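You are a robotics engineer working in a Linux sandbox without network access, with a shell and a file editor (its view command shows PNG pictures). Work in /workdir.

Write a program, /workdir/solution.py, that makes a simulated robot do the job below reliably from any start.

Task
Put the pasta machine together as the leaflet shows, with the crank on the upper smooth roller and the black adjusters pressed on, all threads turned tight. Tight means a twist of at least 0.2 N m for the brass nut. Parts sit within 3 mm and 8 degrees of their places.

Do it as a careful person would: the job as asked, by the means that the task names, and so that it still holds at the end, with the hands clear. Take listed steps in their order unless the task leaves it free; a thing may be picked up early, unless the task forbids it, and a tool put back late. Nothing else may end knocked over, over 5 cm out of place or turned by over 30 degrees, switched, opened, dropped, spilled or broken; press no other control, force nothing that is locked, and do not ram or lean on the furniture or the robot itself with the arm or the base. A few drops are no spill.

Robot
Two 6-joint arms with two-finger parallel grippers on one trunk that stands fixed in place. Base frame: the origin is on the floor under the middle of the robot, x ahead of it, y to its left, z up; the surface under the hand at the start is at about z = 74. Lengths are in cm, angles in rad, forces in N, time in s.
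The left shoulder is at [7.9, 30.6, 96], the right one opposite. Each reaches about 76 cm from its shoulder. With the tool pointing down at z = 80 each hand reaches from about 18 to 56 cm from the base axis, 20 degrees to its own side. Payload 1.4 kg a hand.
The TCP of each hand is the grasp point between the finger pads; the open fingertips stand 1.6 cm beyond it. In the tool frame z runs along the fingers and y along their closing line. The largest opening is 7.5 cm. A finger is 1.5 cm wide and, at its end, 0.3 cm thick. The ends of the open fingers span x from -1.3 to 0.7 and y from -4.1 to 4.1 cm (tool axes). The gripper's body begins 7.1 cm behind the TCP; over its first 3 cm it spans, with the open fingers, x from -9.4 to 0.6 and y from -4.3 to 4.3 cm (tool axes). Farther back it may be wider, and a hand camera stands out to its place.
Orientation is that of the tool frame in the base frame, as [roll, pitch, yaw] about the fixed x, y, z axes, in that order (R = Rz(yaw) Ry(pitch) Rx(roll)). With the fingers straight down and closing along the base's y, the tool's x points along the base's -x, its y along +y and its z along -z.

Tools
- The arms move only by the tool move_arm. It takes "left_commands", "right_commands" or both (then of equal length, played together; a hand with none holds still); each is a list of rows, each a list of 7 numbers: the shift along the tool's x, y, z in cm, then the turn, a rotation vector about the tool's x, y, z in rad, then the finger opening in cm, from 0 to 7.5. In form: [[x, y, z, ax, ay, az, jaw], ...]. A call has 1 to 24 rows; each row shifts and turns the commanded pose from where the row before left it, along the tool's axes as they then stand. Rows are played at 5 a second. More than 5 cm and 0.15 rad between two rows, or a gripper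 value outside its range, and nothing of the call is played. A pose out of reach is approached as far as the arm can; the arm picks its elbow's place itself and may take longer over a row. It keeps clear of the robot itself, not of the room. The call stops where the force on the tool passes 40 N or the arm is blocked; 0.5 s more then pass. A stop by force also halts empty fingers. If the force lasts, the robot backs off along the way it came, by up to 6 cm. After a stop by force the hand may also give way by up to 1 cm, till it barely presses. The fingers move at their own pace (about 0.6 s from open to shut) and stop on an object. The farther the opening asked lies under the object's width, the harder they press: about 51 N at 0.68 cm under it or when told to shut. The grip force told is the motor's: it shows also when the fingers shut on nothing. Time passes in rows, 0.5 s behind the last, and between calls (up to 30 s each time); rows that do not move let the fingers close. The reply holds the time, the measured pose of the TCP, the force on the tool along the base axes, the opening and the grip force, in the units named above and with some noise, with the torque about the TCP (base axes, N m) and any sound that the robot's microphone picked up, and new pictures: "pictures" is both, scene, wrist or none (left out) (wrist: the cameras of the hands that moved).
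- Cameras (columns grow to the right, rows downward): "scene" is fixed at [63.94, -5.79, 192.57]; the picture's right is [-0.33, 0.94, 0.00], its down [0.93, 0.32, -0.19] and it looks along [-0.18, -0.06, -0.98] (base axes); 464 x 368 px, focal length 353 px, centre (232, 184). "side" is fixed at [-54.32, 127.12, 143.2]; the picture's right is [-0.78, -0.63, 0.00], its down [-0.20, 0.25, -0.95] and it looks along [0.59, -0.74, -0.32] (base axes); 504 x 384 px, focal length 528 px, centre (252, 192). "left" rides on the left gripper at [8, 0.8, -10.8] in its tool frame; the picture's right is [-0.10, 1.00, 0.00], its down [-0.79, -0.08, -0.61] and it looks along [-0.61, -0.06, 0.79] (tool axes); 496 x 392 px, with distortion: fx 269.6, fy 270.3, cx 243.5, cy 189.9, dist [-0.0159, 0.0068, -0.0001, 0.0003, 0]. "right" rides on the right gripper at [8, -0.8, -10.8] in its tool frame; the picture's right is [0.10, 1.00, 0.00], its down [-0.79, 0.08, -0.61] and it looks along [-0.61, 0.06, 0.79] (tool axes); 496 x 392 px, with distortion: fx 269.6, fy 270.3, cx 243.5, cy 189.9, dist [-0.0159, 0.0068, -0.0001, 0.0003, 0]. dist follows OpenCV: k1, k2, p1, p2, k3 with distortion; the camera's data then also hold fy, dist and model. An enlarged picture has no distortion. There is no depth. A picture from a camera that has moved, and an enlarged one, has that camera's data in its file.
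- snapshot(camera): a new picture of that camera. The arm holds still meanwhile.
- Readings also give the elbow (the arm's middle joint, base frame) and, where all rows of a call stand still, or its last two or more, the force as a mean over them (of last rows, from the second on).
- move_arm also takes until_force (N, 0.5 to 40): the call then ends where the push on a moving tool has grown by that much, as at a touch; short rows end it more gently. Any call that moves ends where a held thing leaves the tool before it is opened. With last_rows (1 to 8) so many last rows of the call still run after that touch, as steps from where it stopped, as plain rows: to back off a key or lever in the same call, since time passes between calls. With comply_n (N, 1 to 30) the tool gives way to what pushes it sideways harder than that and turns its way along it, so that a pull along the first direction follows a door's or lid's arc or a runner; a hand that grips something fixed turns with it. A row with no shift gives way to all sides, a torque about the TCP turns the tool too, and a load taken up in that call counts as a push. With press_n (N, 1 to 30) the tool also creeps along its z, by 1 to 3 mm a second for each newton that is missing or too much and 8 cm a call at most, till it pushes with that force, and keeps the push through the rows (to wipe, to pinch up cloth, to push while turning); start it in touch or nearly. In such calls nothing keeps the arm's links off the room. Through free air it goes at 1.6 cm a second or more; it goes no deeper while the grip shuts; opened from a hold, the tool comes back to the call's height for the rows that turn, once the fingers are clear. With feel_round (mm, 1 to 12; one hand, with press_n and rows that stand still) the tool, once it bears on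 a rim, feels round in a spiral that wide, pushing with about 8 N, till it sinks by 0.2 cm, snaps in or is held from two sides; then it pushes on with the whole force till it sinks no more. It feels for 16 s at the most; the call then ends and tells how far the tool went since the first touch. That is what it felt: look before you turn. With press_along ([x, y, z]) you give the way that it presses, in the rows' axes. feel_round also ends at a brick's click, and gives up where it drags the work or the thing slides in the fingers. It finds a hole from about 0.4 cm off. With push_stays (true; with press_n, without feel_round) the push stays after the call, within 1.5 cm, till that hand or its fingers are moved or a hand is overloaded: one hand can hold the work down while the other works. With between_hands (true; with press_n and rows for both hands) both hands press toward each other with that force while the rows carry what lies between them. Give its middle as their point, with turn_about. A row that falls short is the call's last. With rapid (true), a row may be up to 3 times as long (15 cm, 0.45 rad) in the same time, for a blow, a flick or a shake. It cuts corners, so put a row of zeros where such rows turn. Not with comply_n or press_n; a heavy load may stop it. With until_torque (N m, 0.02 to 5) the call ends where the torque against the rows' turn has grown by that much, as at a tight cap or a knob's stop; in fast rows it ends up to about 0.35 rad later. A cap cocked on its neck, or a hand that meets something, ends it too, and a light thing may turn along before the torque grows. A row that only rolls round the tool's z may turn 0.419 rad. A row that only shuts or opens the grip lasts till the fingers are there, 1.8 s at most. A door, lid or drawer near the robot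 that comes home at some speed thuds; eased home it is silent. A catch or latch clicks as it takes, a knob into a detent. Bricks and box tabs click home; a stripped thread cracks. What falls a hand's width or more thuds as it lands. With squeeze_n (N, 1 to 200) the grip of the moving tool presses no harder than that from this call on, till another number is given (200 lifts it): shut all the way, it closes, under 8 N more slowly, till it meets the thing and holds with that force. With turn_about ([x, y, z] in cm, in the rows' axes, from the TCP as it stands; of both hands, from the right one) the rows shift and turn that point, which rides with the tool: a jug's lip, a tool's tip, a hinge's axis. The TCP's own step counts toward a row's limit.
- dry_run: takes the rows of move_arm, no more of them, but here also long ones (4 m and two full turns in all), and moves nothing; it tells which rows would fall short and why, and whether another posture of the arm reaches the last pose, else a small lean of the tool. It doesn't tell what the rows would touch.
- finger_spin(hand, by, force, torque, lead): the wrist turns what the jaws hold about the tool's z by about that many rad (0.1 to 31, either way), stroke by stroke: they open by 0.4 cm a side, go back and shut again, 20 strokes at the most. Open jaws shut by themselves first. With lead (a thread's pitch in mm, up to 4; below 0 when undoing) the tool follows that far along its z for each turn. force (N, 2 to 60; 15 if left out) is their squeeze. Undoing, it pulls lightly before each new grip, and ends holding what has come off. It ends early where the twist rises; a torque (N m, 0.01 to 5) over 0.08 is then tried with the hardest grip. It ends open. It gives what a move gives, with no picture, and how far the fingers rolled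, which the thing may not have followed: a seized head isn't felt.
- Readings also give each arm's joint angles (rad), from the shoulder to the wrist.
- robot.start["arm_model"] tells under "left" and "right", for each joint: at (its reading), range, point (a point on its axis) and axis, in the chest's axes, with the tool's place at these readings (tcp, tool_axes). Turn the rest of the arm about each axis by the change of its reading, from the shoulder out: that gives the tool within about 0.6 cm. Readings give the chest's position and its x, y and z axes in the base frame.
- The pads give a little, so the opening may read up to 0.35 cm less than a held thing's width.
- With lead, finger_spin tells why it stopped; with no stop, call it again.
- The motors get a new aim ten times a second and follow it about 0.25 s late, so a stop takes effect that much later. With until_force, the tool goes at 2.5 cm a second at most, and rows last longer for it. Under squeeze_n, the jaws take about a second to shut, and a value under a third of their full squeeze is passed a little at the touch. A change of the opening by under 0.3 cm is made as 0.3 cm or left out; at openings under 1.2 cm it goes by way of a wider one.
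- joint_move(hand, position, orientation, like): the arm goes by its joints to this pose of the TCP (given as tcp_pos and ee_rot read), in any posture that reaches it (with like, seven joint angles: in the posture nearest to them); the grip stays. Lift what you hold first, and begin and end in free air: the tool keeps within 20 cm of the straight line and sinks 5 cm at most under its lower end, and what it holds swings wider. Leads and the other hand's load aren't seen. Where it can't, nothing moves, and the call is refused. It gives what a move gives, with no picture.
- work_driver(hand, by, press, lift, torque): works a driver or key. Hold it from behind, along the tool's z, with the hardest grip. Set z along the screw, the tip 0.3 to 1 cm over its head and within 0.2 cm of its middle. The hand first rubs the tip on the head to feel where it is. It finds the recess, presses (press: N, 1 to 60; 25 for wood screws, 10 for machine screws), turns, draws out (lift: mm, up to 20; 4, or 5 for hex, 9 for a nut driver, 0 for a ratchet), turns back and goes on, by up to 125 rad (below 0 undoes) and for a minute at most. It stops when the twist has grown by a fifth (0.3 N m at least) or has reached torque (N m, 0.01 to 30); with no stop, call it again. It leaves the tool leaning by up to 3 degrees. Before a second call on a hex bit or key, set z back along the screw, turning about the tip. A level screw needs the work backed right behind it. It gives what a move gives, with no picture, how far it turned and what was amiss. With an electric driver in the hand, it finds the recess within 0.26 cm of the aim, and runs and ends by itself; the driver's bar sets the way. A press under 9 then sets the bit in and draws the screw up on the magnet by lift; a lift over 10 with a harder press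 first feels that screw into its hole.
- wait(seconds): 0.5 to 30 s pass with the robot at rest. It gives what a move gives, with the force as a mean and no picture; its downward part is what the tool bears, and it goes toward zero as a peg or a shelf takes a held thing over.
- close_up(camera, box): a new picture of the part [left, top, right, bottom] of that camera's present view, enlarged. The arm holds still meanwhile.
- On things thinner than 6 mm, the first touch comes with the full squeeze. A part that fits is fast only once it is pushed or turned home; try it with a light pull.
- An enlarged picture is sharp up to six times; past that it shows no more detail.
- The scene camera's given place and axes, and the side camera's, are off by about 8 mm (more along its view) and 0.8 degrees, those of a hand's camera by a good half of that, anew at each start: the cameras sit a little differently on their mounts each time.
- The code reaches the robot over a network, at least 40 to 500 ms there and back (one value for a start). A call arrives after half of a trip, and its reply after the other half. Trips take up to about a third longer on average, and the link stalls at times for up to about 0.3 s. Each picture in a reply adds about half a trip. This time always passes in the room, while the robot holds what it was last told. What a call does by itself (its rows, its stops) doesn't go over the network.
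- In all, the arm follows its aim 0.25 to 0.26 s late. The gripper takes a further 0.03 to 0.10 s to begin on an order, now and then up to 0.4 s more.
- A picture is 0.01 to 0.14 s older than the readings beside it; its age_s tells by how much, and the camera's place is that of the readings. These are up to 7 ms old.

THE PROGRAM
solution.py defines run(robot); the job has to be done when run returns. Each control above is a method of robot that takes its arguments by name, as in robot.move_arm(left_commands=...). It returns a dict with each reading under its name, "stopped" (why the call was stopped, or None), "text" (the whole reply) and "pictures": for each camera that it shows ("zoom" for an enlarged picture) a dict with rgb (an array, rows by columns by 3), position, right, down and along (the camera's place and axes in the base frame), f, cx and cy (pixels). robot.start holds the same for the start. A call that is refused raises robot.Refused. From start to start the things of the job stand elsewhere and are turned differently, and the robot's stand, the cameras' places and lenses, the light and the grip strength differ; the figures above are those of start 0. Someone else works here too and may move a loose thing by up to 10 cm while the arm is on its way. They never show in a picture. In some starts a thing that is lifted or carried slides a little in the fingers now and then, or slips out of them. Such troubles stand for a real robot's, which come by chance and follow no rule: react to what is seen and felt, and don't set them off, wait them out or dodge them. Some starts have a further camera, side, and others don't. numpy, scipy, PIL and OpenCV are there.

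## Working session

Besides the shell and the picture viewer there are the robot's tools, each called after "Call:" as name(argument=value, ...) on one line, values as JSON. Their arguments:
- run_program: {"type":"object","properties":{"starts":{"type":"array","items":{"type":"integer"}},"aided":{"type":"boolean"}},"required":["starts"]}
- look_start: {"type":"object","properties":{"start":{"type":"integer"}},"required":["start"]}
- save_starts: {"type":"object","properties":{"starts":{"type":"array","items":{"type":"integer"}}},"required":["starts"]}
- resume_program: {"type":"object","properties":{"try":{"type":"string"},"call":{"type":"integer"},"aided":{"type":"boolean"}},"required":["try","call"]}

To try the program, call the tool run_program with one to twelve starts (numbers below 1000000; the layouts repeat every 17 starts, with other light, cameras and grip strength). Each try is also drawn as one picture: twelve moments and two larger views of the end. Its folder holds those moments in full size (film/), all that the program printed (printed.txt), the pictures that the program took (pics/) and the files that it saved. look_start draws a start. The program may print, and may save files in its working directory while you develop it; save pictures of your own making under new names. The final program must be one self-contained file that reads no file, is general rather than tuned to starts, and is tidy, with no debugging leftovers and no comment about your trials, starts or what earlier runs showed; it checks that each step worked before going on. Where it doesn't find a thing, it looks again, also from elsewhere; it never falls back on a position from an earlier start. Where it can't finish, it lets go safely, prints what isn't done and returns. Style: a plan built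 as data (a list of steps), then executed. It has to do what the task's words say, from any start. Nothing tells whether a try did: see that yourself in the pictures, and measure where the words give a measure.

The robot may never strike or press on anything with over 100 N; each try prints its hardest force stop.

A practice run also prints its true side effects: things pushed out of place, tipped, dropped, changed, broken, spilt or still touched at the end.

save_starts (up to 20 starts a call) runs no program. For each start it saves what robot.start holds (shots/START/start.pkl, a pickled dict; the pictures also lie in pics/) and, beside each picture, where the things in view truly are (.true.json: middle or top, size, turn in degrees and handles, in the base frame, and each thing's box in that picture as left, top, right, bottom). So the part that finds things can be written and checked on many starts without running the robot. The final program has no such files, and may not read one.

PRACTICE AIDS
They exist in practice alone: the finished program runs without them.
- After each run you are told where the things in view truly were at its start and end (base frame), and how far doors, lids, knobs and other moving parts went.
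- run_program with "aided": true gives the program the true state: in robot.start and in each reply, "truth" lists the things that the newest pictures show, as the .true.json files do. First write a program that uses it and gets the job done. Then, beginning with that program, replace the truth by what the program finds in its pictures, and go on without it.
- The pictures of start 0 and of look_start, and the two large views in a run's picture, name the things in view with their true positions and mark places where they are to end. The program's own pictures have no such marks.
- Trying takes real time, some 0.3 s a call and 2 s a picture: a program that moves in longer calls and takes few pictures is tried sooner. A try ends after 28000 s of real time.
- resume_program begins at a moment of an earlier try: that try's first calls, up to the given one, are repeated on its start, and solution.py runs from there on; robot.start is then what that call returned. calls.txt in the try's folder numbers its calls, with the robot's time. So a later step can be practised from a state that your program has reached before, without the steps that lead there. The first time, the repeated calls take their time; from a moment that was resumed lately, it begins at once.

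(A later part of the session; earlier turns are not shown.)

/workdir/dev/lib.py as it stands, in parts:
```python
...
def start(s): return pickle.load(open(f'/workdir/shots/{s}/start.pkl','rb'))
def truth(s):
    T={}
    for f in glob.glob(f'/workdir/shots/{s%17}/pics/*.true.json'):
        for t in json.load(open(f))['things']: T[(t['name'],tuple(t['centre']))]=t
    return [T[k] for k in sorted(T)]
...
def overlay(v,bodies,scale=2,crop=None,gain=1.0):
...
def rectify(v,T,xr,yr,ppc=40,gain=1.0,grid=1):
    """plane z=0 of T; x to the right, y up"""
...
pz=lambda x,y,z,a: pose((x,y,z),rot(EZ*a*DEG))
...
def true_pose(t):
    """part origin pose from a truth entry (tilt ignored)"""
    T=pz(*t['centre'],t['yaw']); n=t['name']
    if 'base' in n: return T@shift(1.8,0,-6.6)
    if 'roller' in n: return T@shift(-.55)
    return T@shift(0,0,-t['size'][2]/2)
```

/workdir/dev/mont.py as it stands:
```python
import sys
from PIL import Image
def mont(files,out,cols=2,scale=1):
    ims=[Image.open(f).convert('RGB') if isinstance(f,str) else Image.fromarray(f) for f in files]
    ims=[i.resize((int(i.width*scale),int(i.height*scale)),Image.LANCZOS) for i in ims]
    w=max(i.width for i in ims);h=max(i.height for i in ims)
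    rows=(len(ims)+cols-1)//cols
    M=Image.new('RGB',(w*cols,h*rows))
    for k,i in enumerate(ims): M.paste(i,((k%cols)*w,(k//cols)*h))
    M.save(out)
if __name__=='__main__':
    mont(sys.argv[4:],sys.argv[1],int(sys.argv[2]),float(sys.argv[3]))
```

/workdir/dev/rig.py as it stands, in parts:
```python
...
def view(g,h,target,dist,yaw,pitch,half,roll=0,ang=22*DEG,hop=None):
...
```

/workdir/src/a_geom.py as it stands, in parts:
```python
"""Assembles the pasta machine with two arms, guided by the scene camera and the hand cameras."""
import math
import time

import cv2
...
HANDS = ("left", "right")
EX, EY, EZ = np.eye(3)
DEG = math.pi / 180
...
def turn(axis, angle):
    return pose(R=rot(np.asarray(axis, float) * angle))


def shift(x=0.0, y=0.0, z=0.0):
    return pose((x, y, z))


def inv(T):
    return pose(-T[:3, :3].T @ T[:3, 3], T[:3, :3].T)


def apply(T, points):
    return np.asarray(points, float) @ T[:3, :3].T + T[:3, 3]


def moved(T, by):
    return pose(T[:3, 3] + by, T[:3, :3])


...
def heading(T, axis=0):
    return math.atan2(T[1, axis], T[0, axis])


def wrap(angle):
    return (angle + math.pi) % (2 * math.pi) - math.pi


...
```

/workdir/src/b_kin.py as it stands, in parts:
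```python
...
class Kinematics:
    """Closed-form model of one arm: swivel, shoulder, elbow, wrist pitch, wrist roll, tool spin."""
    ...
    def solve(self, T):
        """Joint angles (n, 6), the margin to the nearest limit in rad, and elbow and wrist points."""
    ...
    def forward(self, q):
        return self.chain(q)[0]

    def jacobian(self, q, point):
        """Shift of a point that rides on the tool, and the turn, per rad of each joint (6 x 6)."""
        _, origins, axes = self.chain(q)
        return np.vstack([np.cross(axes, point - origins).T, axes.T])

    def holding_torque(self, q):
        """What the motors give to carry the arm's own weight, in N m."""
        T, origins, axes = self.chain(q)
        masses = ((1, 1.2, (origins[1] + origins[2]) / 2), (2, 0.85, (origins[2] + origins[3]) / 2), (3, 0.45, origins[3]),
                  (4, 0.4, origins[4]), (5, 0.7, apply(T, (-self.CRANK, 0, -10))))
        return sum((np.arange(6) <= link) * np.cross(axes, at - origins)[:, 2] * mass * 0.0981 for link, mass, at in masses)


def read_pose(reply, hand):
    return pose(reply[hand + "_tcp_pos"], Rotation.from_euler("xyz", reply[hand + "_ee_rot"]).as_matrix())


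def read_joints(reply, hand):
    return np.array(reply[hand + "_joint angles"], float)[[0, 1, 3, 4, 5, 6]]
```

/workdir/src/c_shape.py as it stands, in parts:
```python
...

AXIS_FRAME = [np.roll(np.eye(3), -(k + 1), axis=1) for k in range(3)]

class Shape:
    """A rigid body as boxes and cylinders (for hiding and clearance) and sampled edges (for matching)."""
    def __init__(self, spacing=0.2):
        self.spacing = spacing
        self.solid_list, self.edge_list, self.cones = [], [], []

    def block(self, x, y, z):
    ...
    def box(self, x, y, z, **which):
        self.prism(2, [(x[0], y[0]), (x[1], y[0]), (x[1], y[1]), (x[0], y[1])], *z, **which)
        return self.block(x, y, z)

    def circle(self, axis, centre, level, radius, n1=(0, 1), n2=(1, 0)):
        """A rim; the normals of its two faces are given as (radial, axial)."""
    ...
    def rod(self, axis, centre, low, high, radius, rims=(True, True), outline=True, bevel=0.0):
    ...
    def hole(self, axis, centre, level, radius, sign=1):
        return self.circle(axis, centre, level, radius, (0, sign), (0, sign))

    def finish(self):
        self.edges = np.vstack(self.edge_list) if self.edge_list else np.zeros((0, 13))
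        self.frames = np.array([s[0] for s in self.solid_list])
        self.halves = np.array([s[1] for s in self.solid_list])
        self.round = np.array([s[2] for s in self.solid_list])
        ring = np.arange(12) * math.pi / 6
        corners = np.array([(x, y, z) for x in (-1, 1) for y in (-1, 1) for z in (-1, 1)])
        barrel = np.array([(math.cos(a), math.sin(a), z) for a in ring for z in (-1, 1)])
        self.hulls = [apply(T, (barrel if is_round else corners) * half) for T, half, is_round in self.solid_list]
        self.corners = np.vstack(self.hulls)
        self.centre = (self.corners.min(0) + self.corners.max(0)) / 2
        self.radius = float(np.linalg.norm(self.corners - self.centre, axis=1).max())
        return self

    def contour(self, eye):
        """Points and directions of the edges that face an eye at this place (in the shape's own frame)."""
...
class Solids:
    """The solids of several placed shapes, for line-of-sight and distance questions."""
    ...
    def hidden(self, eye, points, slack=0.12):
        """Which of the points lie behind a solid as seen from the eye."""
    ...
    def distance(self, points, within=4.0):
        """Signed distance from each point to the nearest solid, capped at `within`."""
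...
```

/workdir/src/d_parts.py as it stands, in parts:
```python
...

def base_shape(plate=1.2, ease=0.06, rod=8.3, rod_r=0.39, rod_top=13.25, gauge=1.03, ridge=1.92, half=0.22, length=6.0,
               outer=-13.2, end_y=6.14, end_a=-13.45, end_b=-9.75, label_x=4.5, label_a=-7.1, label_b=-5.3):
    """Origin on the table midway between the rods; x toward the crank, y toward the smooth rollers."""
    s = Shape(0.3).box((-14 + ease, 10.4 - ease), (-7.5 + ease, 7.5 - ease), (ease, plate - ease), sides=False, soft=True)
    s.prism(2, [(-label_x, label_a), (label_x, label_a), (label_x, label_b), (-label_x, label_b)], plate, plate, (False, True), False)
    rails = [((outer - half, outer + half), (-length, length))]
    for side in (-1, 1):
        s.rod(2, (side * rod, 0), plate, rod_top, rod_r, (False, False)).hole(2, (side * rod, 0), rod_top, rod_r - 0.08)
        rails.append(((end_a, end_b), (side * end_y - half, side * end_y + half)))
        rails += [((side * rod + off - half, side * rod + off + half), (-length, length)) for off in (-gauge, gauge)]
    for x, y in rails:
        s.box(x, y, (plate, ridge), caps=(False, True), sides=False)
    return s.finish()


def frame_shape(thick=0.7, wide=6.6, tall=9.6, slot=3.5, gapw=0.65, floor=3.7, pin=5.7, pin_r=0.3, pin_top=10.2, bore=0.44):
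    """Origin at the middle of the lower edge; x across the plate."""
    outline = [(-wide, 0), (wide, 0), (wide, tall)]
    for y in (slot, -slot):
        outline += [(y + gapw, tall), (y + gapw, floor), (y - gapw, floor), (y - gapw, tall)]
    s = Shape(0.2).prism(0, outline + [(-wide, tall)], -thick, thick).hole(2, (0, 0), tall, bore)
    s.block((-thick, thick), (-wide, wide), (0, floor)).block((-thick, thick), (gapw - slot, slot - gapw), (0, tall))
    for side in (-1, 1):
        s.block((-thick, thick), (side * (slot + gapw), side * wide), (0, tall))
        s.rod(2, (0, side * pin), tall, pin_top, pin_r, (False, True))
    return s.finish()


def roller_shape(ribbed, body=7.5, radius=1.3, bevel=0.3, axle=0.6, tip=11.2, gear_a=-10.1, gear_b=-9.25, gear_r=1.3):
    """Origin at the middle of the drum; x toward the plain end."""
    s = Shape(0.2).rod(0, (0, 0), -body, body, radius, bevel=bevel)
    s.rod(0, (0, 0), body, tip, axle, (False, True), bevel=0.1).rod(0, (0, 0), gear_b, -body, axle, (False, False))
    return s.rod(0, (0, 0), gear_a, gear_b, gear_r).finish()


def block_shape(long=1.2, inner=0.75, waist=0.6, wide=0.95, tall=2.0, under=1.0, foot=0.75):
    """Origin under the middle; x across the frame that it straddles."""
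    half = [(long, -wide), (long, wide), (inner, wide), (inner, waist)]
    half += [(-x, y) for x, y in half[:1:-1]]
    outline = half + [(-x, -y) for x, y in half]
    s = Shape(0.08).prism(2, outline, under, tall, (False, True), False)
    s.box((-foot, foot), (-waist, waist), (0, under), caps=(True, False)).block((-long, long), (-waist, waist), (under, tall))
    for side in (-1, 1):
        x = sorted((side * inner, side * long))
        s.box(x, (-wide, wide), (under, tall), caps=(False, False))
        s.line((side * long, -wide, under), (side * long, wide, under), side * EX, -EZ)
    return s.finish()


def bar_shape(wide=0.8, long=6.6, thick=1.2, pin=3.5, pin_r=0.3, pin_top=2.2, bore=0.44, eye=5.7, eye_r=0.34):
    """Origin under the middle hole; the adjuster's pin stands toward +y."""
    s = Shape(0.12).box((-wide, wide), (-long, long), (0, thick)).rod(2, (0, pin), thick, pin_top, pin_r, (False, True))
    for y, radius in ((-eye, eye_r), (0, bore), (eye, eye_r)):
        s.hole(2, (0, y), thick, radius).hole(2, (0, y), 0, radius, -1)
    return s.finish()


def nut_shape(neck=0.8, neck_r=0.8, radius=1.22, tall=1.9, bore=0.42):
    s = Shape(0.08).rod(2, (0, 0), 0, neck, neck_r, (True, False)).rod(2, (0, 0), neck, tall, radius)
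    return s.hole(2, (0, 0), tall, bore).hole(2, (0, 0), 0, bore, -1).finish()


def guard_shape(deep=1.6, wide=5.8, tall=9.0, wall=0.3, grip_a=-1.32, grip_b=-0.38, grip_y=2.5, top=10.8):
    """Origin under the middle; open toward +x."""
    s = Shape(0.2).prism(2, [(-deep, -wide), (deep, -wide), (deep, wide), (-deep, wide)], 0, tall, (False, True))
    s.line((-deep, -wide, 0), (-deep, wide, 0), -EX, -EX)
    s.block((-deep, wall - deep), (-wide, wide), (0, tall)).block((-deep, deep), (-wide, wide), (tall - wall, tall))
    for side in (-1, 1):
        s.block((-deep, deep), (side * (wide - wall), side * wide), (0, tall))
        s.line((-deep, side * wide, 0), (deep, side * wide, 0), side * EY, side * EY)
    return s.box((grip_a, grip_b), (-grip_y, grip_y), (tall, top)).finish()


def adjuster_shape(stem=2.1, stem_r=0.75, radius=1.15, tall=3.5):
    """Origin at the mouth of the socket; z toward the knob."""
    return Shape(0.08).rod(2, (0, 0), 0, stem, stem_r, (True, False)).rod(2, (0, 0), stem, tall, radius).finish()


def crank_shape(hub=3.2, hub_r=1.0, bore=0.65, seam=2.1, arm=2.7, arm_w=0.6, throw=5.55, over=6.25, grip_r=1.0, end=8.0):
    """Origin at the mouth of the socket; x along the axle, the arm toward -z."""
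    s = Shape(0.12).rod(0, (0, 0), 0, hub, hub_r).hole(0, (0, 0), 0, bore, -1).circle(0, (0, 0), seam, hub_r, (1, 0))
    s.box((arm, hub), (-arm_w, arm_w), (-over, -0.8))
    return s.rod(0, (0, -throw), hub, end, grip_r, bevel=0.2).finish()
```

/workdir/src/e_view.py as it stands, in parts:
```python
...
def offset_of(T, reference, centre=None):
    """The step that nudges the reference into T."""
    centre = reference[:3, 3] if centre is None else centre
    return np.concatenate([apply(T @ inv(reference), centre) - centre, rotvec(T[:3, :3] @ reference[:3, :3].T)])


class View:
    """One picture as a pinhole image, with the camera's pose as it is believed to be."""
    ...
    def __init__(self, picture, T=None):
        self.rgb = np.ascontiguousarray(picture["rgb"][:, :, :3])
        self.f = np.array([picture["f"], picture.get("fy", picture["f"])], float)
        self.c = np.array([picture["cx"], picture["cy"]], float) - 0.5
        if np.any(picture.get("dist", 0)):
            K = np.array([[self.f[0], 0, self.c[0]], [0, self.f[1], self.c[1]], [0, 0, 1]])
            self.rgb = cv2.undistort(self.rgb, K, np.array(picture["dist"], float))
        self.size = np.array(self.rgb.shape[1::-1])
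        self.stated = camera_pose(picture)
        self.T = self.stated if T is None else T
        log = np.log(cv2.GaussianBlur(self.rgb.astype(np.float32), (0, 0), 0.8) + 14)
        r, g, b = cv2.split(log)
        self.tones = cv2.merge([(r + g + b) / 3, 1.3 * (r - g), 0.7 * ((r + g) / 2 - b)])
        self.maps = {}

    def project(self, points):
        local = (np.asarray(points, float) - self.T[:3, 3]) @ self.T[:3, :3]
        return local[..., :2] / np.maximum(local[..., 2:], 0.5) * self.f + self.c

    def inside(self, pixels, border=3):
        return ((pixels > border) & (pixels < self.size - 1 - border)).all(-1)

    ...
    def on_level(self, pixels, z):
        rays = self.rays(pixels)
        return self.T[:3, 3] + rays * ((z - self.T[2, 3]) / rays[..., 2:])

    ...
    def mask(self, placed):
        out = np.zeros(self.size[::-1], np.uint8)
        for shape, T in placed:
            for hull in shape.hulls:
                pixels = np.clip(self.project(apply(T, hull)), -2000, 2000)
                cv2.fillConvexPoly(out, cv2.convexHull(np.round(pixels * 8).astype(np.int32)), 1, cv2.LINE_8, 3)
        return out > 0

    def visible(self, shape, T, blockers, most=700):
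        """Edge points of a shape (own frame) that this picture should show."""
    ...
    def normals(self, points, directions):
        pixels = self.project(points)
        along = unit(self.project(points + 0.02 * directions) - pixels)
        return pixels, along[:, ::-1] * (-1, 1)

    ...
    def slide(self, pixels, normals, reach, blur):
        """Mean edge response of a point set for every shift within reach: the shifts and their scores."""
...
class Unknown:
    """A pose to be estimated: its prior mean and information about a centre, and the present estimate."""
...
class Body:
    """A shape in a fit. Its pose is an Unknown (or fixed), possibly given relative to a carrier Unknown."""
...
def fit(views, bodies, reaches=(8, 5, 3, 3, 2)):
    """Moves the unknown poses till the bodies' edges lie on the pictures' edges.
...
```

View /tmp/a.png

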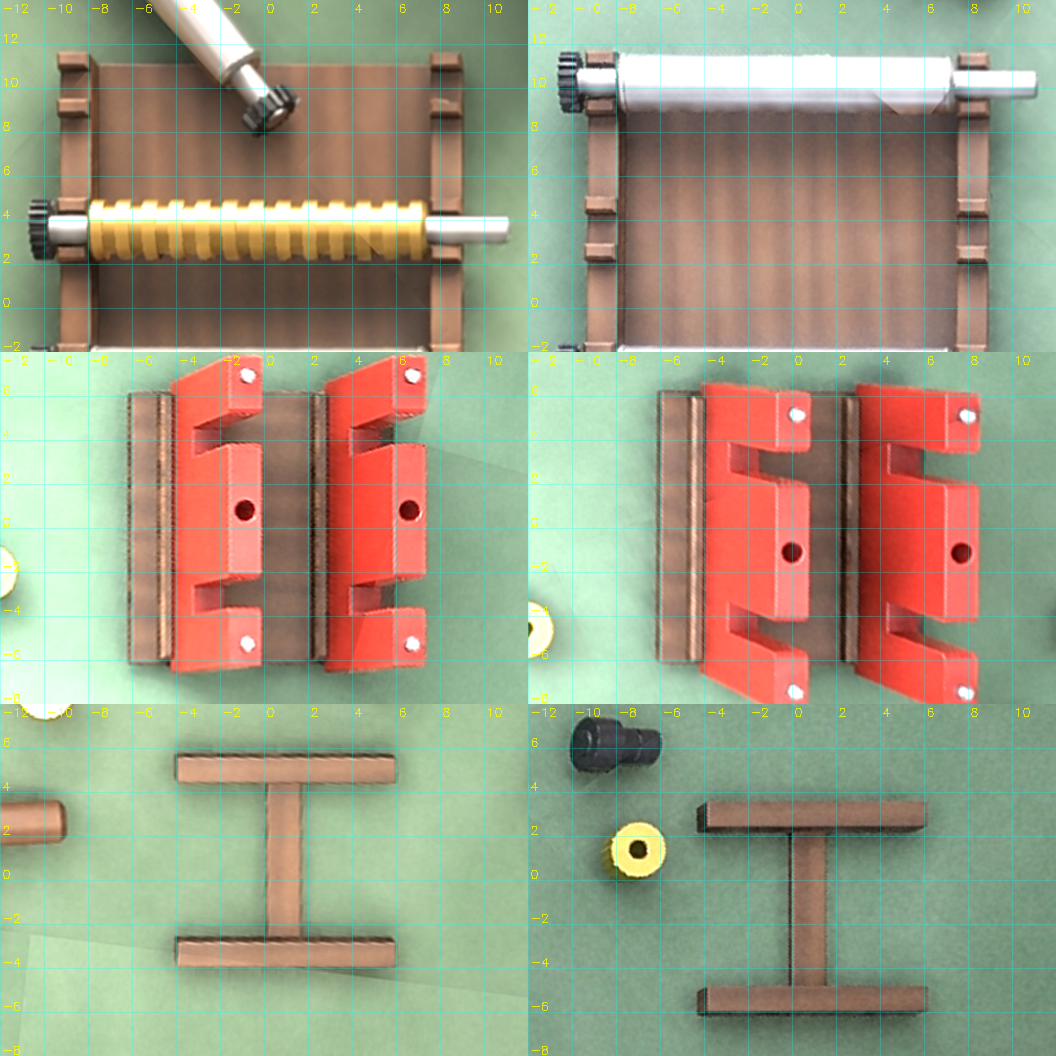

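```bash
cd /workdir; python3 - <<'E'
import re
p='src/c_shape.py'; s=open(p).read()
s=s.replace('''AXIS_FRAME = [''','''TABLE, STEEL, WHITE, BLACK, BRASS, RED, WOOD = range(7)
AXIS_FRAME = [''')
s=s.replace('''        self.solid_list, self.edge_list, self.cones = [], [], []
''','''        self.solid_list, self.edge_list, self.cones, self.spot_list = [], [], [], []

    def tint(self, paint, x=0.0, y=0.0, z=0.0):
        """A grid of points at which pictures show this paint."""
        grid = np.stack(np.meshgrid(x, y, z, paint), -1).reshape(-1, 4)
        self.spot_list.append(grid.astype(float))
        return self
''')
s=s.replace('''        self.frames = np.array([s[0] for s in self.solid_list])
''','''        spots = np.vstack(self.spot_list or [np.zeros((0, 4))])
        self.spots, self.paints = spots[:, :3], spots[:, 3].astype(int)
        self.frames = np.array([s[0] for s in self.solid_list])
''')
open(p,'w').write(s)

p='src/d_parts.py'; s=open(p).read()
s=s.replace('''plate=1.2, ease=0.06, rod=8.3, rod_r=0.39, rod_top=13.25, gauge=1.03, ridge=1.92, half=0.22, length=6.0,
               outer=-13.2, end_y=6.14, end_a=-13.45, end_b=-9.75, label_x=4.5, label_a=-7.1, label_b=-5.3''','''plate=1.2, ease=0.08, rod=8.3, rod_r=0.39, rod_top=13.2, gauge=1.03, ridge=1.82, half=0.24, length=6.0,
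               outer=-13.2, end_y=6.16, end_a=-13.46, end_b=-9.76, label_x=4.5, label_a=-7.14, label_b=-5.34''')
s=s.replace('''        s.box(x, y, (plate, ridge), caps=(False, True), sides=False)
    return s.finish()''','''        s.box(x, y, (plate, ridge), caps=(False, True), sides=False)
    return s.tint(STEEL, (-11.5, -6, -2, 2, 6), (-4, 0, 6.5), plate).finish()''')
s=s.replace('''        s.rod(2, (0, side * pin), tall, pin_top, pin_r, (False, True))
    return s.finish()''','''        s.rod(2, (0, side * pin), tall, pin_top, pin_r, (False, True))
    return s.tint(RED, 0, (-5, -1.8, 1.8, 5), (3, 6, 9)).finish()''')
s=s.replace('''    return s.rod(0, (0, 0), gear_a, gear_b, gear_r).finish()''','''    s.tint(BRASS if ribbed else STEEL, (-6, -3.6, -1.2, 1.2, 3.6, 6), (-0.4, 0.4)).tint(STEEL, 10).tint(BLACK, -9.7, (-0.9, 0, 0.9))
    return s.rod(0, (0, 0), gear_a, gear_b, gear_r).finish()''')
s=s.replace('''side * EX, -EZ)
    return s.finish()''','''side * EX, -EZ)
    return s.tint(WHITE, (-0.8, 0, 0.8), (-0.3, 0.3), 1.5).finish()''')
s=s.replace('''.hole(2, (0, y), 0, radius, -1)
    return s.finish()''','''.hole(2, (0, y), 0, radius, -1)
    return s.tint(STEEL, (-0.3, 0.3), (-4.6, -3, -1.3, 1.3, 2.5, 4.6), 0.9).finish()''')
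s=s.replace('''    return s.hole(2, (0, 0), tall, bore).hole(2, (0, 0), 0, bore, -1).finish()''','''    return s.hole(2, (0, 0), tall, bore).hole(2, (0, 0), 0, bore, -1).tint(BRASS, (-0.6, 0.6), (-0.6, 0.6), 1.5).finish()''')
s=s.replace('''(tall, top)).finish()''','''(tall, top)).tint(RED, -1.4, (-5, 0, 5), (2, 5)).tint(RED, (-1, 1), (-5, 0, 5), 8.8).finish()''')
s=s.replace('''    return Shape(0.08).rod(2, (0, 0), 0, stem, stem_r, (True, False)).rod(2, (0, 0), stem, tall, radius).finish()''','''    s = Shape(0.08).rod(2, (0, 0), 0, stem, stem_r, (True, False)).rod(2, (0, 0), stem, tall, radius)
    return s.tint(BLACK, 0, 0, (0.4, 1.2)).tint(BLACK, (-0.5, 0.5), (-0.5, 0.5), 2.8).finish()''')
s=s.replace('''    return s.rod(0, (0, -throw), hub, end, grip_r, bevel=0.2).finish()''','''    s.tint(STEEL, (0.6, 1.6, 2.6)).tint(STEEL, 2.95, 0, (-2, -4)).tint(WOOD, (4, 5.5, 7), 0, -throw)
    return s.rod(0, (0, -throw), hub, end, grip_r, bevel=0.2).finish()


def roller_rack_shape(inner=7.8, outer=9.2, long=11.2, floor=0.5, wall=2.0, lug=3.0, lug_a=0.7, lug_b=1.4):
    s = Shape(0.3).box((-inner, inner), (-long, long), (0, floor), caps=(False, True), sides=False)
    for x in ((-outer, -inner), (inner, outer)):
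        s.box(x, (-long, long), (0, wall))
        for y in (-9.75, -3.25, 3.25, 9.75):
            s.box(x, (y - lug_b, y - lug_a), (wall, lug), caps=(False, True)).box(x, (y + lug_a, y + lug_b), (wall, lug), caps=(False, True))
    return s.tint(WOOD, (-8.5, -4, 4, 8.5), (-6.5, 0, 6.5), 1).finish()


def frame_rack_shape(wide=6.5, long=6.2, floor=0.8, rib=1.6, rib_a=0.8, rib_b=1.3, rib_y=6.0):
    s = Shape(0.3).box((-wide, wide), (-long, long), (0, floor))
    for x in (-3.5, 3.5):
        for side in (-1, 1):
            s.box(sorted((x + side * rib_a, x + side * rib_b)), (-rib_y, rib_y), (floor, rib), caps=(False, True), sides=False)
    return s.tint(WOOD, (-5.7, -1, 1, 5.7), (-5, 0, 5), floor).finish()


def bar_rack_shape(wide=5.0, inner=3.6, outer=4.8, tall=1.2, web=0.8, web_top=0.6):
    s = Shape(0.2).box((-web, web), (-inner, inner), (0, web_top), caps=(False, True), sides=False)
    s.box((-wide, wide), (-outer, -inner), (0, tall)).box((-wide, wide), (inner, outer), (0, tall))
    return s.tint(WOOD, (-4, -2, 0, 2, 4), (-4.2, 4.2), 1).tint(WOOD, 0, (-2, 0, 2), 0.5).finish()''')
open(p,'w').write(s)

p='src/e_view.py'; s=open(p).read()
s=s.replace('''        log = np.log(cv2.GaussianBlur(self.rgb.astype(np.float32), (0, 0), 0.8) + 14)
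        r, g, b = cv2.split(log)
        self.tones = cv2.merge([(r + g + b) / 3, 1.3 * (r - g), 0.7 * ((r + g) / 2 - b)])
        self.maps = {}
''','''        self.maps, self.paints = {}, None

    @property
    def tones(self):
        if "tones" not in self.maps:
            r, g, b = cv2.split(np.log(cv2.GaussianBlur(self.rgb.astype(np.float32), (0, 0), 0.8) + 14))
            self.maps["tones"] = cv2.merge([(r + g + b) / 3, 1.3 * (r - g), 0.7 * ((r + g) / 2 - b)])
        return self.maps["tones"]

    def crop(self, point, radius, most=math.inf):
        """The part of the picture round a point, shrunk to at most `most` pixels per cm."""
        scale, middle = self.scale(point), self.project(point)
        low = np.clip(np.round(middle - radius * scale), 0, self.size - 16).astype(int)
        high = np.clip(np.round(middle + radius * scale), low + 16, self.size).astype(int)
        part = copy.copy(self)
        part.size = np.maximum(np.round((high - low) * min(1.0, most / scale)), 8).astype(int)
        factor = part.size / (high - low)
        cut = lambda image: cv2.resize(image[low[1]:high[1], low[0]:high[0]], tuple(part.size), interpolation=cv2.INTER_AREA)
        part.rgb, part.maps = cut(self.rgb), {}
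        part.paints = None if self.paints is None else np.array([cut(layer) for layer in self.paints])
        part.f, part.c = self.f * factor, (self.c - low + 0.5) * factor - 0.5
        return part
''')
open(p,'w').write(s)
p='src/a_geom.py'; s=open(p).read()
s=s.replace('import math\nimport time\n','import copy\nimport math\nimport time\n')
open(p,'w').write(s)
E
cat > src/f_find.py <<'E'
# ---------------------------------------------------------------- finding things by paint and edges

def stitch(whole, tiles):
    """One large picture from enlarged tiles, each brought to the brightness of the whole."""
    zoom = tiles[0]["f"] / whole["f"]
    size = tuple(int(n * zoom) for n in whole["rgb"].shape[1::-1])
    cx, cy = whole["cx"] * zoom, whole["cy"] * zoom
    grow = np.array([[zoom, 0, (zoom - 1) / 2], [0, zoom, (zoom - 1) / 2]])
    coarse = cv2.warpAffine(whole["rgb"], grow, size, flags=cv2.INTER_CUBIC)
    out = coarse.copy()
    for tile in tiles:
        place = np.array([[1, 0, cx - tile["cx"]], [0, 1, cy - tile["cy"]]])
        under = cv2.warpAffine(coarse, place, tile["rgb"].shape[1::-1], flags=cv2.WARP_INVERSE_MAP)
        gain = np.median((under[::4, ::4] + 1.0) / (tile["rgb"][::4, ::4] + 1.0), axis=(0, 1))
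        cv2.warpAffine(np.clip(tile["rgb"] * gain, 0, 255).astype(np.uint8), place, size, out, cv2.INTER_LINEAR, cv2.BORDER_TRANSPARENT)
    return dict(tiles[0], rgb=out, cx=cx, cy=cy)


def add_paints(view, level):
    """Gives the view one map for each paint, judged against the colour that the table has near each pixel."""
    shrink = max(2.0, view.size[0] / 200)
    small = np.log(cv2.resize(view.rgb, None, fx=1 / shrink, fy=1 / shrink, interpolation=cv2.INTER_AREA).astype(np.float32) + 4)
    hue = small[..., ::2] - small[..., 1:2]
    green = hue[(hue.max(2) < -0.03) & (hue.sum(2) < -0.18) & (small[..., 1] > 3.2)]
    typical = np.median(green, 0) if len(green) > 50 else np.array([-0.2, -0.16])
    weight = cv2.erode((np.linalg.norm(hue - typical, axis=2) < 0.11).astype(np.float32), np.ones((3, 3)))
    sigma = min(40.0, 4.5 * view.scale(view.on_level(view.size / 2, level)) / shrink)
    for _ in range(2):
        overall = (small * weight[..., None]).sum((0, 1)) / max(weight.sum(), 1)
        field = cv2.GaussianBlur((small - overall) * weight[..., None], (0, 0), sigma)
        field = overall + field / (cv2.GaussianBlur(weight, (0, 0), sigma)[..., None] + 1e-3)
        rest = small - field
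        weight = ((np.linalg.norm(rest[..., ::2] - rest[..., 1:2], axis=2) < 0.1) & (np.abs(rest[..., 1]) < 0.3)).astype(np.float32)
    r, g, b = (np.log(cv2.GaussianBlur(view.rgb[..., k].astype(np.float32), (0, 0), 1.0) + 4)
               - cv2.resize(np.ascontiguousarray(field[..., k], np.float32), tuple(view.size)) for k in range(3))
    light, red, blue = (r + g + b) / 3, r - g, b - g
    rise = lambda x, low, high: np.clip((x - low) / (high - low), 0, 1)
    near = lambda x, y, radius: rise(np.hypot(red - x, blue - y), 1.5 * radius, 0.7 * radius)
    neutral = near(0.2, 0.16, 0.13)
    view.paints = np.zeros((7, *light.shape), np.uint8)
    view.paints[TABLE] = 255 * near(0, 0, 0.1)
    view.paints[STEEL] = 255 * neutral * rise(light, -0.25, 0.15)
    view.paints[WHITE] = 255 * neutral * rise(light, 0.35, 0.65)
    view.paints[BLACK] = 255 * near(0.2, 0.18, 0.16) * rise(light, 0.05, -0.3)
    view.paints[BRASS] = 255 * rise(red, 0.1, 0.2) * rise(red, 0.7, 0.55) * rise(blue, -0.05, -0.2)
    view.paints[RED] = 255 * rise(red, 0.55, 0.72)
    view.paints[WOOD] = 255 * near(0.42, 0.04, 0.14)
    return view


def paint_match(view, shape, T, shifts=((0, 0),), blockers=None):
    """Share of the shape's spots that show their paint, for each pixel shift."""
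    points, paints = apply(T, shape.spots), shape.paints
    if blockers is not None:
        shown = ~blockers.hidden(view.T[:3, 3], points) & view.inside(view.project(points), 0)
        points, paints = points[shown], paints[shown]
    x, y = np.moveaxis(np.clip(np.round(view.project(points)[:, None] + shifts), 0, view.size - 1).astype(int), 2, 0)
    return view.paints[paints[:, None], y, x].sum(0) / 255 / max(len(points), 0.5 * len(shape.spots))


class Sighting:
    """A pose at which a picture seems to show a thing of some kind."""

    def __init__(self, kind, T, cov, score):
        self.kind, self.T, self.cov, self.score = kind, T, cov, score
        self.centre = apply(T, kind.shape.centre)


def judge(view, kind, T, cov, others, reaches=(9, 6, 4, 3, 2)):
    """Fits one thing into a view, starting at T, and rates how well edges and paint agree."""
    shape = kind.shape
    middle = apply(T, shape.centre)
    part = view.crop(middle, 1.25 * shape.radius + 1.5, max(14.0, 90 / shape.radius))
    near = [(s, P) for s, P in others if np.linalg.norm(apply(P, s.centre) - middle) < s.radius + shape.radius + 12]
    body = Body(shape, Unknown(T, cov, middle))
    fit([(part, None)], [body] + [Body(s, P, matched=False) for s, P in near], reaches)
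    paint = paint_match(part, shape, body.T, blockers=Solids(near))[0]
    shown = body.seen / max(1, len(part.visible(shape, body.T, Solids([(shape, body.T)]))))
    strain = body.where.offset @ body.where.info @ body.where.offset
    score = body.support * min(1.0, 0.3 + paint) * min(1.0, 0.5 + shown) - 0.002 * strain
    return Sighting(kind, body.T, body.where.cov, score)


def sweep(view, kind, rests, middle, level, reach):
    """The likeliest poses round a point over all headings and ways of resting, best first."""
    shape = kind.shape
    part = view.crop(middle, shape.radius * 1.2 + reach, max(3.0, min(12.0, 40 / shape.radius)))
    scale, found = part.scale(middle), []
    blur = 3 if shape.radius * scale > 30 else 2
    for number, rest in rests:
        count = max(1, round(rest.turns * min(10.0, shape.radius * scale / (1.4 * blur))))
        for yaw in np.arange(count) * rest.turns / count:
            T = turn(EZ, yaw) @ rest.T
            centre = apply(T, shape.centre) + (0, 0, level)
            T = moved(T, part.on_level(part.project(middle), centre[2]) - centre + (0, 0, level))
            edges = shape.contour(apply(inv(T), part.T[:3, 3]))
            edges = edges[np.linspace(0, len(edges) - 1, 90).astype(int)]
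            shifts, score = part.slide(*part.normals(apply(T, edges[:, :3]), edges[:, 3:] @ T[:3, :3].T), int(reach * scale) + blur, blur)
            score = score * (0.2 + paint_match(part, shape, T, shifts))
            k = score.argmax()
            step = part.on_level(part.project(middle) + shifts[k], centre[2]) - part.on_level(part.project(middle), centre[2])
            found.append((score[k], number, yaw, moved(T, step)))
    found.sort(key=lambda item: -item[0])
    kept = []
    for item in found:
        if all(item[1] != other[1] or abs(wrap(item[2] - other[2])) > 0.4 for other in kept) and item[0] > 0.75 * found[0][0]:
            kept.append(item)
    return [(score, number, T) for score, number, _, T in kept]


def search(view, kind, level, others, wanted, allowed, every_rest=False):
    """Up to `wanted` sightings of a kind among the pixels that `allowed` marks."""
    shape = kind.shape
    shrink = max(1.0, view.scale(view.on_level(view.size / 2, level)) / 5)
    small = lambda image: cv2.resize(image, None, fx=1 / shrink, fy=1 / shrink, interpolation=cv2.INTER_AREA)
    grown = lambda mask: cv2.dilate(small(mask.astype(np.uint8) * 255), np.ones((3, 3))) > 0
    paint = small(view.paints[shape.paints[0]]) / 255 * small(allowed.astype(np.uint8))
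    paint[grown(view.mask((s, T) for s, T in others if shape.paints[0] in s.paints or s.paints[0] != WOOD))] = 0
    rests = list(enumerate(kind.rests if every_rest else kind.rests[:1]))
    found = []
    for _ in range(2 * wanted + 8):
        density = cv2.GaussianBlur(paint, (0, 0), 4 * kind.girth)
        y, x = np.unravel_index(density.argmax(), density.shape)
        if density[y, x] < 0.22 or sum(s.score > 0.7 for s in found) >= wanted:
            break
        middle = view.on_level((np.array([x, y]) + 0.5) * shrink, level + apply(kind.rests[0].T, shape.centre)[2])
        around = others + [(shape, s.T) for s in found if s.score > 0.6]
        guesses = [g for g in sweep(view, kind, rests, middle, level, max(1.2, 0.85 * shape.radius))[:2 + len(rests)] if g[0] > 0.3]
        tries = [judge(view, kind, T, kind.rests[n].spread(T, 1.5), around) for _, n, T in guesses]
        best = max(tries, key=lambda s: s.score, default=None)
        cv2.circle(paint, (int(x), int(y)), round(5 * max(1.5, 0.4 * shape.radius)), 0, -1)
        if best is not None and best.score > 0.4:
            found.append(best)
            if best.score > 0.6:
                paint[grown(view.mask([(shape, best.T)]))] = 0
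    kept = []
    for sighting in sorted(found, key=lambda s: -s.score):
        taken = Solids([(s, T) for s, T in others if s.paints[0] != WOOD] + [(shape, s.T) for s in kept])
        if np.mean(taken.distance(apply(sighting.T, shape.spots)) < 0) < 0.3:
            kept.append(sighting)
    return kept[:wanted]
E
cat > src/g_kinds.py <<'E'
# ---------------------------------------------------------------- kinds of things and how they rest

class Rest:
    """One way of lying on the table, and how far a thing may depart from it when it lies on a rack."""

    def __init__(self, shape, R=np.eye(4), turns=2 * math.pi, lift=0.0, slack=0.08, tilt=(0.4, 0.4)):
        self.down = shift(z=-apply(R, shape.corners)[:, 2].min()) @ R
        self.T, self.turns, self.slack, self.tilt = moved(self.down, (0, 0, lift)), turns, slack, tilt

    def spread(self, T, sideways, yaw=10.0):
        return spread((sideways, sideways, self.slack), (*self.tilt, yaw), T @ inv(self.T))


class Kind:
    def __init__(self, name, shape, girth, *rests):
        self.name, self.shape, self.girth = name, shape, girth
        self.rests = [Rest(shape, **rest) for rest in rests]


HALF, QUARTER = math.pi, math.pi / 2
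BASE = Kind("base", base_shape(), 3.0, {})
FRAME = Kind("side frame", frame_shape(), 1.0, dict(turns=HALF, lift=0.7, slack=0.3, tilt=(0.7, 1.5)), dict(R=turn(EY, QUARTER), slack=0.5, tilt=(3, 3)))
RIBBED, SMOOTH = (Kind(name + " roller", roller_shape(name == "ribbed"), 1.0, dict(lift=0.8, slack=0.7, tilt=(0.1, 2))) for name in ("ribbed", "smooth"))
BLOCK = Kind("slide block", block_shape(), 0.6, dict(turns=HALF))
BAR = Kind("top bar", bar_shape(), 0.6, dict(lift=0.6, slack=0.7, tilt=(8, 3)))
NUT = Kind("brass nut", nut_shape(), 0.7, dict(turns=0))
GUARD = Kind("gear guard", guard_shape(), 1.2, {})
ADJUSTER = Kind("adjuster", adjuster_shape(), 0.6, dict(R=turn(EY, QUARTER), tilt=(0.4, 6)))
CRANK = Kind("crank", crank_shape(), 0.7, dict(R=turn(EX, QUARTER)))
ROLLER_RACK = Kind("roller rack", roller_rack_shape(), 2.5, dict(turns=HALF))
FRAME_RACK = Kind("frame rack", frame_rack_shape(), 1.0, dict(turns=HALF))
BAR_RACK = Kind("bar rack", bar_rack_shape(), 0.5, dict(turns=HALF))
KIT = {BASE: 1, GUARD: 1, FRAME: 2, RIBBED: 2, SMOOTH: 2, BAR: 2, CRANK: 1, BLOCK: 4, NUT: 2, ADJUSTER: 2, ROLLER_RACK: 1, FRAME_RACK: 1, BAR_RACK: 1}
E
cd dev; cat > t_survey.py <<'E'
from lib import *
cv2.setNumThreads(1)
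def table_area(v,level):
    t=cv2.resize(v.paints[TABLE],None,fx=.25,fy=.25,interpolation=cv2.INTER_AREA)>200
    lab,n=ndimage.label(cv2.erode(t.astype(np.uint8),np.ones((3,3)))); big=np.bincount(lab.ravel()); big[0]=0
    ys,xs=np.nonzero(np.isin(lab,np.flatnonzero(big>0.1*big.max())))
    m=np.zeros(v.size[::-1],np.uint8); cv2.fillConvexPoly(m,cv2.convexHull(np.stack([xs,ys],1)*4),1)
    P=v.project([(15,-62,74),(80,-62,74),(80,62,74),(15,62,74)]); w=np.zeros_like(m); cv2.fillConvexPoly(w,P.astype(np.int32),1)
    return cv2.dilate(m,np.ones((25,25)))&w
out={}
for s in SS:
    pic,tl=pickle.load(open(glob.glob(f'/workdir/runs/01[12]_start{s}/tiles.pkl')[0],'rb'))
    t0=time.time(); v=add_paints(View(stitch(pic,[z for _,z in tl]),pickle.load(open(f'data/cam{s}.pkl','rb'))),74); al=table_area(v,74)
    others=[]; line='%d %.1fs'%(s,time.time()-t0); tr=truth(s); out[s]=[]
    for k,n in KIT.items():
        f=search(v,k,74,others,n,al); others+=[(k.shape,x.T) for x in f]; line+=' |'+k.name.split()[-1][:3]+(' MISS' if len(f)<n else ''); out[s]+=[(k.name,x.T,x.score) for x in f]
        for x in f:
            c=[t for t in tr if k.name in t['name']]; line+=' %02d'%(100*x.score)
            if c:
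                t=min(c,key=lambda t:np.linalg.norm(true_pose(t)[:3,3]-x.T[:3,3])); e=np.linalg.norm((true_pose(t)@shift(0,0,0))[:3,3]-x.T[:3,3]); a=wrap((heading(x.T)-t['yaw']*DEG)*2*math.pi/k.rests[0].turns)*k.rests[0].turns/2/math.pi/DEG if k.rests[0].turns else 0
                if (e>.6 or abs(a)>5) and k not in (CRANK,NUT): line+='(%.1f,%.0f)'%(e,a)
    print(line,'%.0fs'%(time.time()-t0))
pickle.dump(out,open('data/found.pkl','wb'))
E
(echo "SS=range(17,34)"; cat t_survey.py) | python3 -
```

```text
17 0.4s |bas 85 |gua 88 |fra 88 78 |rol 69 49 |rol 60(0.7,1) 57(38.2,110) |bar 78(13.9,87) 63(17.8,158) |cra 46 |blo MISS 47(22.5,-4) 47(14.4,89) |nut MISS 83 |adj 82 53 |rac 63 |rac 60 |rac 83 8s
18 0.4s |bas 79 |gua 80 |fra 87 83 |rol MISS 69(0.8,0) |rol 59(0.8,1) 52(53.5,-124) |bar 92 92 |cra 42 |blo 87 81 81 76 |nut 94 87 |adj 78 69 |rac 48 |rac 69 |rac 92 8s
19 0.2s |bas 63 |gua 85 |fra 89 84 |rol 65 60 |rol 48(38.5,173) 46(50.4,82) |bar 62(37.6,-72) 60(39.6,109) |cra 44 |blo 51(37.8,-54) 45(33.2,1) 45(33.4,-54) 43(34.6,-75) |nut 87 87 |adj 79 75 |rac 42 |rac 70 |rac 95 8s
20 0.3s |bas 62 |gua 83 |fra 86 86 |rol 62 44 |rol 71(0.6,-0) 59(14.7,-165) |bar 79 75 |cra 58 |blo 83 81 77 76 |nut 89 76 |adj 72 70 |rac 44 |rac 76 |rac MISS 8s
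21 0.2s |bas 86 |gua 82 |fra 86 83 |rol MISS 68(0.9,-0) |rol 59(27.3,26) 52(44.1,-155) |bar 56(73.5,-11) 47(64.7,-19) |cra 48 |blo MISS 46(37.1,-40) 44(27.2,43) |nut 95 92 |adj 75 54 |rac MISS |rac 65 |rac 86 9s
22 0.2s |bas 78 |gua 89 |fra 90 89 |rol 52 48 |rol 66(0.6,1) 47(31.4,-1) |bar 88 86 |cra 56 |blo 84 84 83 76 |nut 80 71 |adj 56 53 |rac 58 |rac 77 |rac 83 8s
23 0.3s |bas 68 |gua 89 |fra 91 90 |rol 73 69 |rol 61 52(0.7,2) |bar 57(32.8,74) 52(22.7,-106) |cra 42 |blo 86 84 55(30.2,11) 49(33.3,11) |nut 83 67 |adj 74 73 |rac 57 |rac 63 |rac 92 9s
24 0.2s |bas 86 |gua 79 |fra 89 86 |rol 70(0.9,-0) 58 |rol 69(0.6,-0) 56 |bar 85(0.7,-1) 83 |cra 74 |blo 88 87 87 79 |nut 95 83 |adj 73 66 |rac 60 |rac 72 |rac 81 6s
25 0.2s |bas 91 |gua 86 |fra 89 86(0.7,0) |rol MISS 50(0.6,0) |rol 57(41.1,167) 51(11.8,23) |bar 68(47.8,87) 53(49.2,160) |cra 51 |blo 46(15.1,-86) 45(32.6,-48) 44(17.0,8) 43(27.2,-69) |nut 97 94 |adj 80 75 |rac MISS |rac MISS |rac MISS 8s
26 0.2s |bas 68 |gua 84 |fra 68 67 |rol 61 45(39.5,-179) |rol 68(0.8,-0) 42(33.2,-180) |bar 90(0.7,-1) 69 |cra 80 |blo 84 83 80 70 |nut 93 79 |adj 75 72 |rac MISS |rac 60 |rac 43 10s
27 0.2s |bas 67 |gua 83 |fra 87 87 |rol 61 60 |rol 62(1.9,-179) 53(0.8,-2) |bar 61(8.2,32) 54(16.0,-148) |cra 52 |blo 83 77 74 69 |nut 96 78 |adj 75 74 |rac MISS |rac MISS |rac 45 9s
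28 0.3s |bas 83 |gua 76 |fra 90 88 |rol 67 64(1.3,0) |rol 75(0.8,1) 55(38.7,124) |bar 78(0.8,0) 71(36.3,-169) |cra MISS |blo 81 79 79 68 |nut 88 75 |adj 58 54 |rac 56 |rac 65 |rac MISS 8s
29 0.2s |bas 90 |gua 76 |fra 87 81 |rol 65 57(0.8,-0) |rol 65(0.6,0) 60(49.7,175) |bar 91 87 |cra 67 |blo 79 79 75 65 |nut 90 87 |adj 80 74 |rac 46 |rac 47 |rac 84 6s
30 0.1s |bas 87 |gua 82 |fra 90 90 |rol 69(0.8,-0) 68 |rol 57(46.4,6) 57(0.7,-0) |bar 94(0.6,0) 74(56.0,112) |cra 73 |blo 87 82 78 74 |nut 87 81 |adj 86 82 |rac 44 |rac 75 |rac 88 5s
31 0.3s |bas 81 |gua 89 |fra 89 89 |rol 63 60 |rol 65(0.7,0) 58 |bar 91 66(42.5,131) |cra 80 |blo 81 81 79 77 |nut 96 82 |adj 77 58 |rac 60 |rac 73 |rac 91 6s
32 0.2s |bas 68 |gua 83 |fra 88 83 |rol 52 46 |rol 60 52(32.0,-90) |bar 94 91(0.6,-0) |cra 47 |blo 88 87 84 48(24.9,-2) |nut 93 85 |adj 75 70 |rac 61 |rac 57 |rac 89 8s
33 0.2s |bas 81 |gua 92 |fra 90 79 |rol 74(0.7,-0) 58(0.7,2) |rol 58(0.7,1) 57(0.7,0) |bar 93(0.6,0) 91(0.7,-0) |cra 83 |blo 88 85 84 79 |nut 80 78 |adj 78 61 |rac 60 |rac 60 |rac 86 7s
```

```bash
cd /workdir/dev; cat > t_show.py <<'E'
from lib import *
out=pickle.load(open('data/found.pkl','rb')); K={k.name:k for k in KIT}; ims=[]
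pal=np.array([(0,90,0),(130,130,160),(255,255,255),(0,0,255),(255,200,0),(255,0,0),(130,70,20)])
for s in SS:
    pic,tl=pickle.load(open(glob.glob(f'/workdir/runs/01[12]_start{s}/tiles.pkl')[0],'rb'))
    v=add_paints(View(stitch(pic,[z for _,z in tl]),pickle.load(open(f'data/cam{s}.pkl','rb'))),74)
    rgb=v.rgb.copy(); v.rgb=overlay(v,[Body(K[n].shape,T) for n,T,sc in out[s]],1); ims.append(rectify(v,pz(0,0,74,-90),(-62,62),(18,82),ppc=5.5,grid=1000))
    v.rgb=np.clip(np.einsum('khw,kc->hwc',v.paints/255,pal),0,255).astype(np.uint8); ims.append(rectify(v,pz(0,0,74,-90),(-62,62),(18,82),ppc=5.5,grid=1000))
mont(ims,'/tmp/a.png',2)
E
(echo "SS=[17,19,25]"; cat t_show.py) | python3 -
```

```text
(no output)
```

View /tmp/a.png

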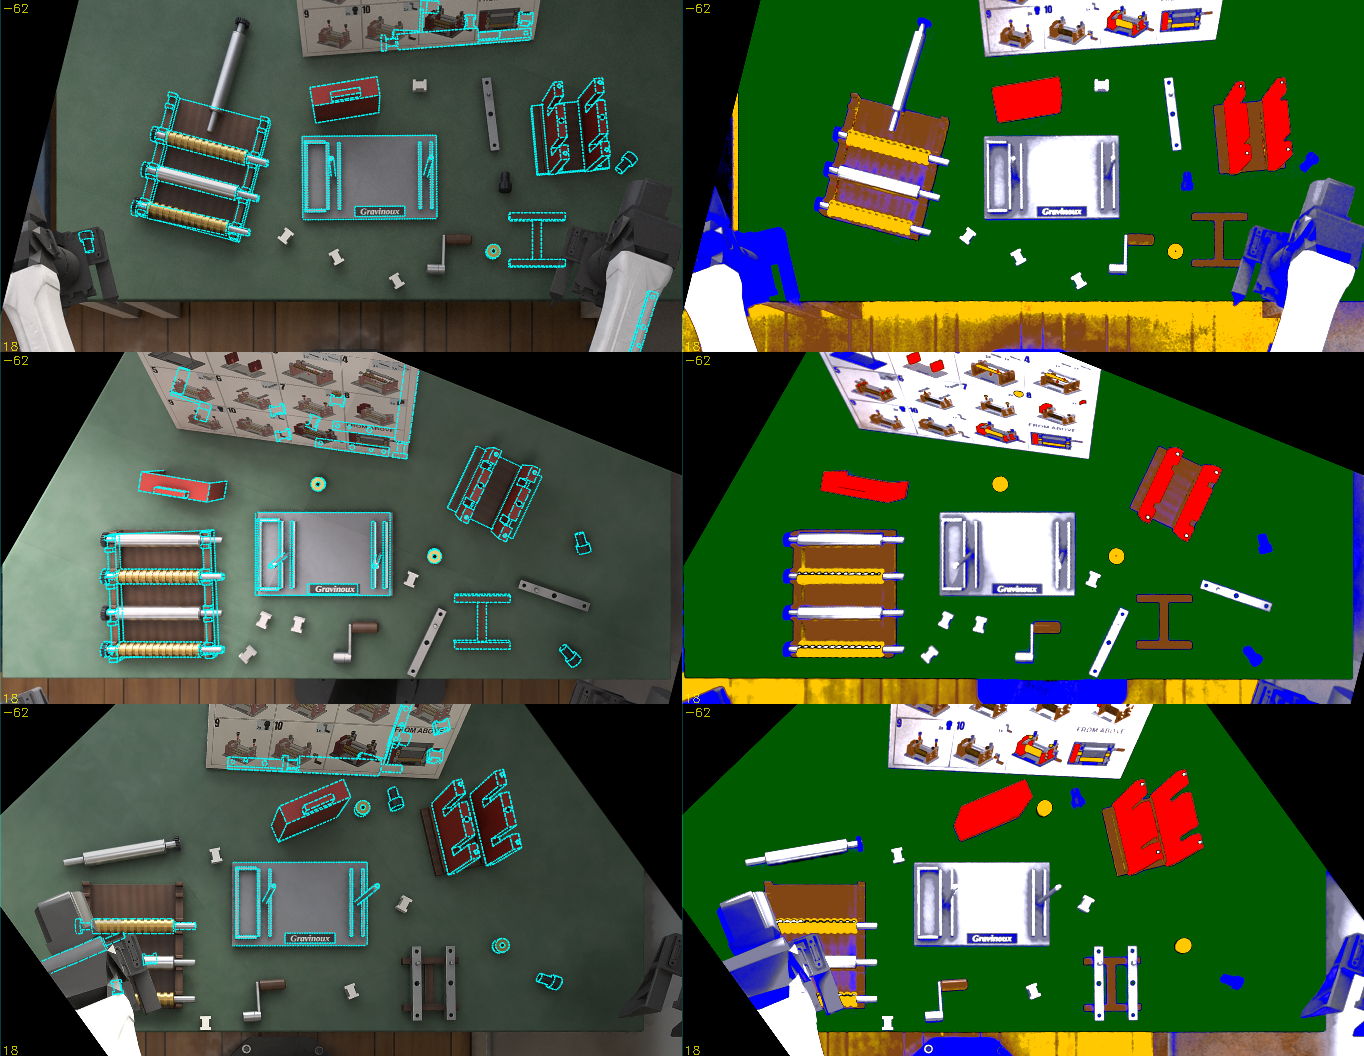

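```bash
cd /workdir/dev; cat > /tmp/f.py <<'E'
from lib import *
S=start(2); K={h:Kinematics(S,h) for h in HANDS}
np.set_printoptions(precision=2)
def fuse(k,r,h):
    q=read_joints(r,h); T=read_pose(r,h); J=k.jacobian(q,T[:3,3]); e=offset_of(T,k.forward(q)); return q,J,e
for h in HANDS:
    rows=[];E=[]
    for run in ('006','007','008','009'):
        prev=None
        for hh,T,r in pickle.load(open(f'/workdir/runs/{run}_start2/log.pkl','rb')):
            if hh!=h or r['stopped']: continue
            q,J,e=fuse(K[h],r,h); E.append(e); qc=K[h].solve(T)[0][0]
            if prev is not None: rows.append((q-prev,qc-q,K[h].holding_torque(q)))
            prev=q
    E=np.array(E); print(h,len(rows),'pose-vs-joints sd',E.std(0)*[10,10,10,1e3,1e3,1e3],'mean',E.mean(0)*[10,10,10,1e3,1e3,1e3])
    D,L,H=map(np.array,zip(*rows))
    for j in range(6):
        m=(abs(D[:,j])>.01)&(abs(L[:,j])<.06); s=np.sign(D[m,j]); A=np.stack([s,s*abs(H[m,j]),H[m,j],s*0+1],1); y=L[m,j]*1e3
        w=np.ones(len(y))
        for i in range(5):
            c=np.linalg.solve(A.T@(A*w[:,None])+1e-2*np.eye(4),A.T@(w*y)); r=y-A@c; w=1/(1+(r/3)**2)
        print(j,m.sum(),c,'mad %.1f'%np.median(abs(r)),'p90 %.1f'%np.percentile(abs(r),90),'|H| %.1f..%.1f'%(abs(H[m,j]).min(),abs(H[m,j]).max()))
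E
python3 - < /tmp/f.py
```

```text
left 52 pose-vs-joints sd [0.21 0.28 0.31 0.98 1.04 0.98] mean [-0.04  0.09 -0.02 -0.26 -0.09 -0.15]
0 32 [ 5.56  0.    0.   -1.3 ] mad 2.1 p90 4.3 |H| 0.0..0.0
1 41 [ 6.84  2.18  0.55 -1.33] mad 2.3 p90 7.0 |H| 2.5..11.4
2 43 [7.72 1.64 0.39 2.04] mad 3.6 p90 8.8 |H| 3.6..6.0
3 42 [21.25  7.59 13.41  6.84] mad 8.8 p90 30.8 |H| 0.0..1.3
4 33 [18.87 -7.5  22.12 -0.84] mad 1.4 p90 5.5 |H| 0.0..0.2
5 36 [12.31 -0.   -0.   -0.14] mad 2.0 p90 12.5 |H| 0.0..0.0
right 120 pose-vs-joints sd [0.25 0.24 0.27 1.01 1.14 1.06] mean [-0.01  0.07  0.02 -0.1  -0.1   0.02]
0 47 [4.5 0.  0.  0.1] mad 3.4 p90 24.9 |H| 0.0..0.0
1 38 [12.47  1.16  0.34  2.7 ] mad 3.5 p90 24.5 |H| 3.4..9.7
2 60 [-47.81  12.15   9.42  47.32] mad 5.6 p90 40.5 |H| 2.8..5.5
3 40 [20.09  0.39  0.99  0.78] mad 3.1 p90 25.2 |H| 0.0..0.7
4 33 [13.88 14.87 -0.56 -2.43] mad 1.5 p90 7.8 |H| 0.0..0.3
5 36 [16.67 -0.    0.   -2.22] mad 2.4 p90 10.0 |H| 0.0..0.0
```

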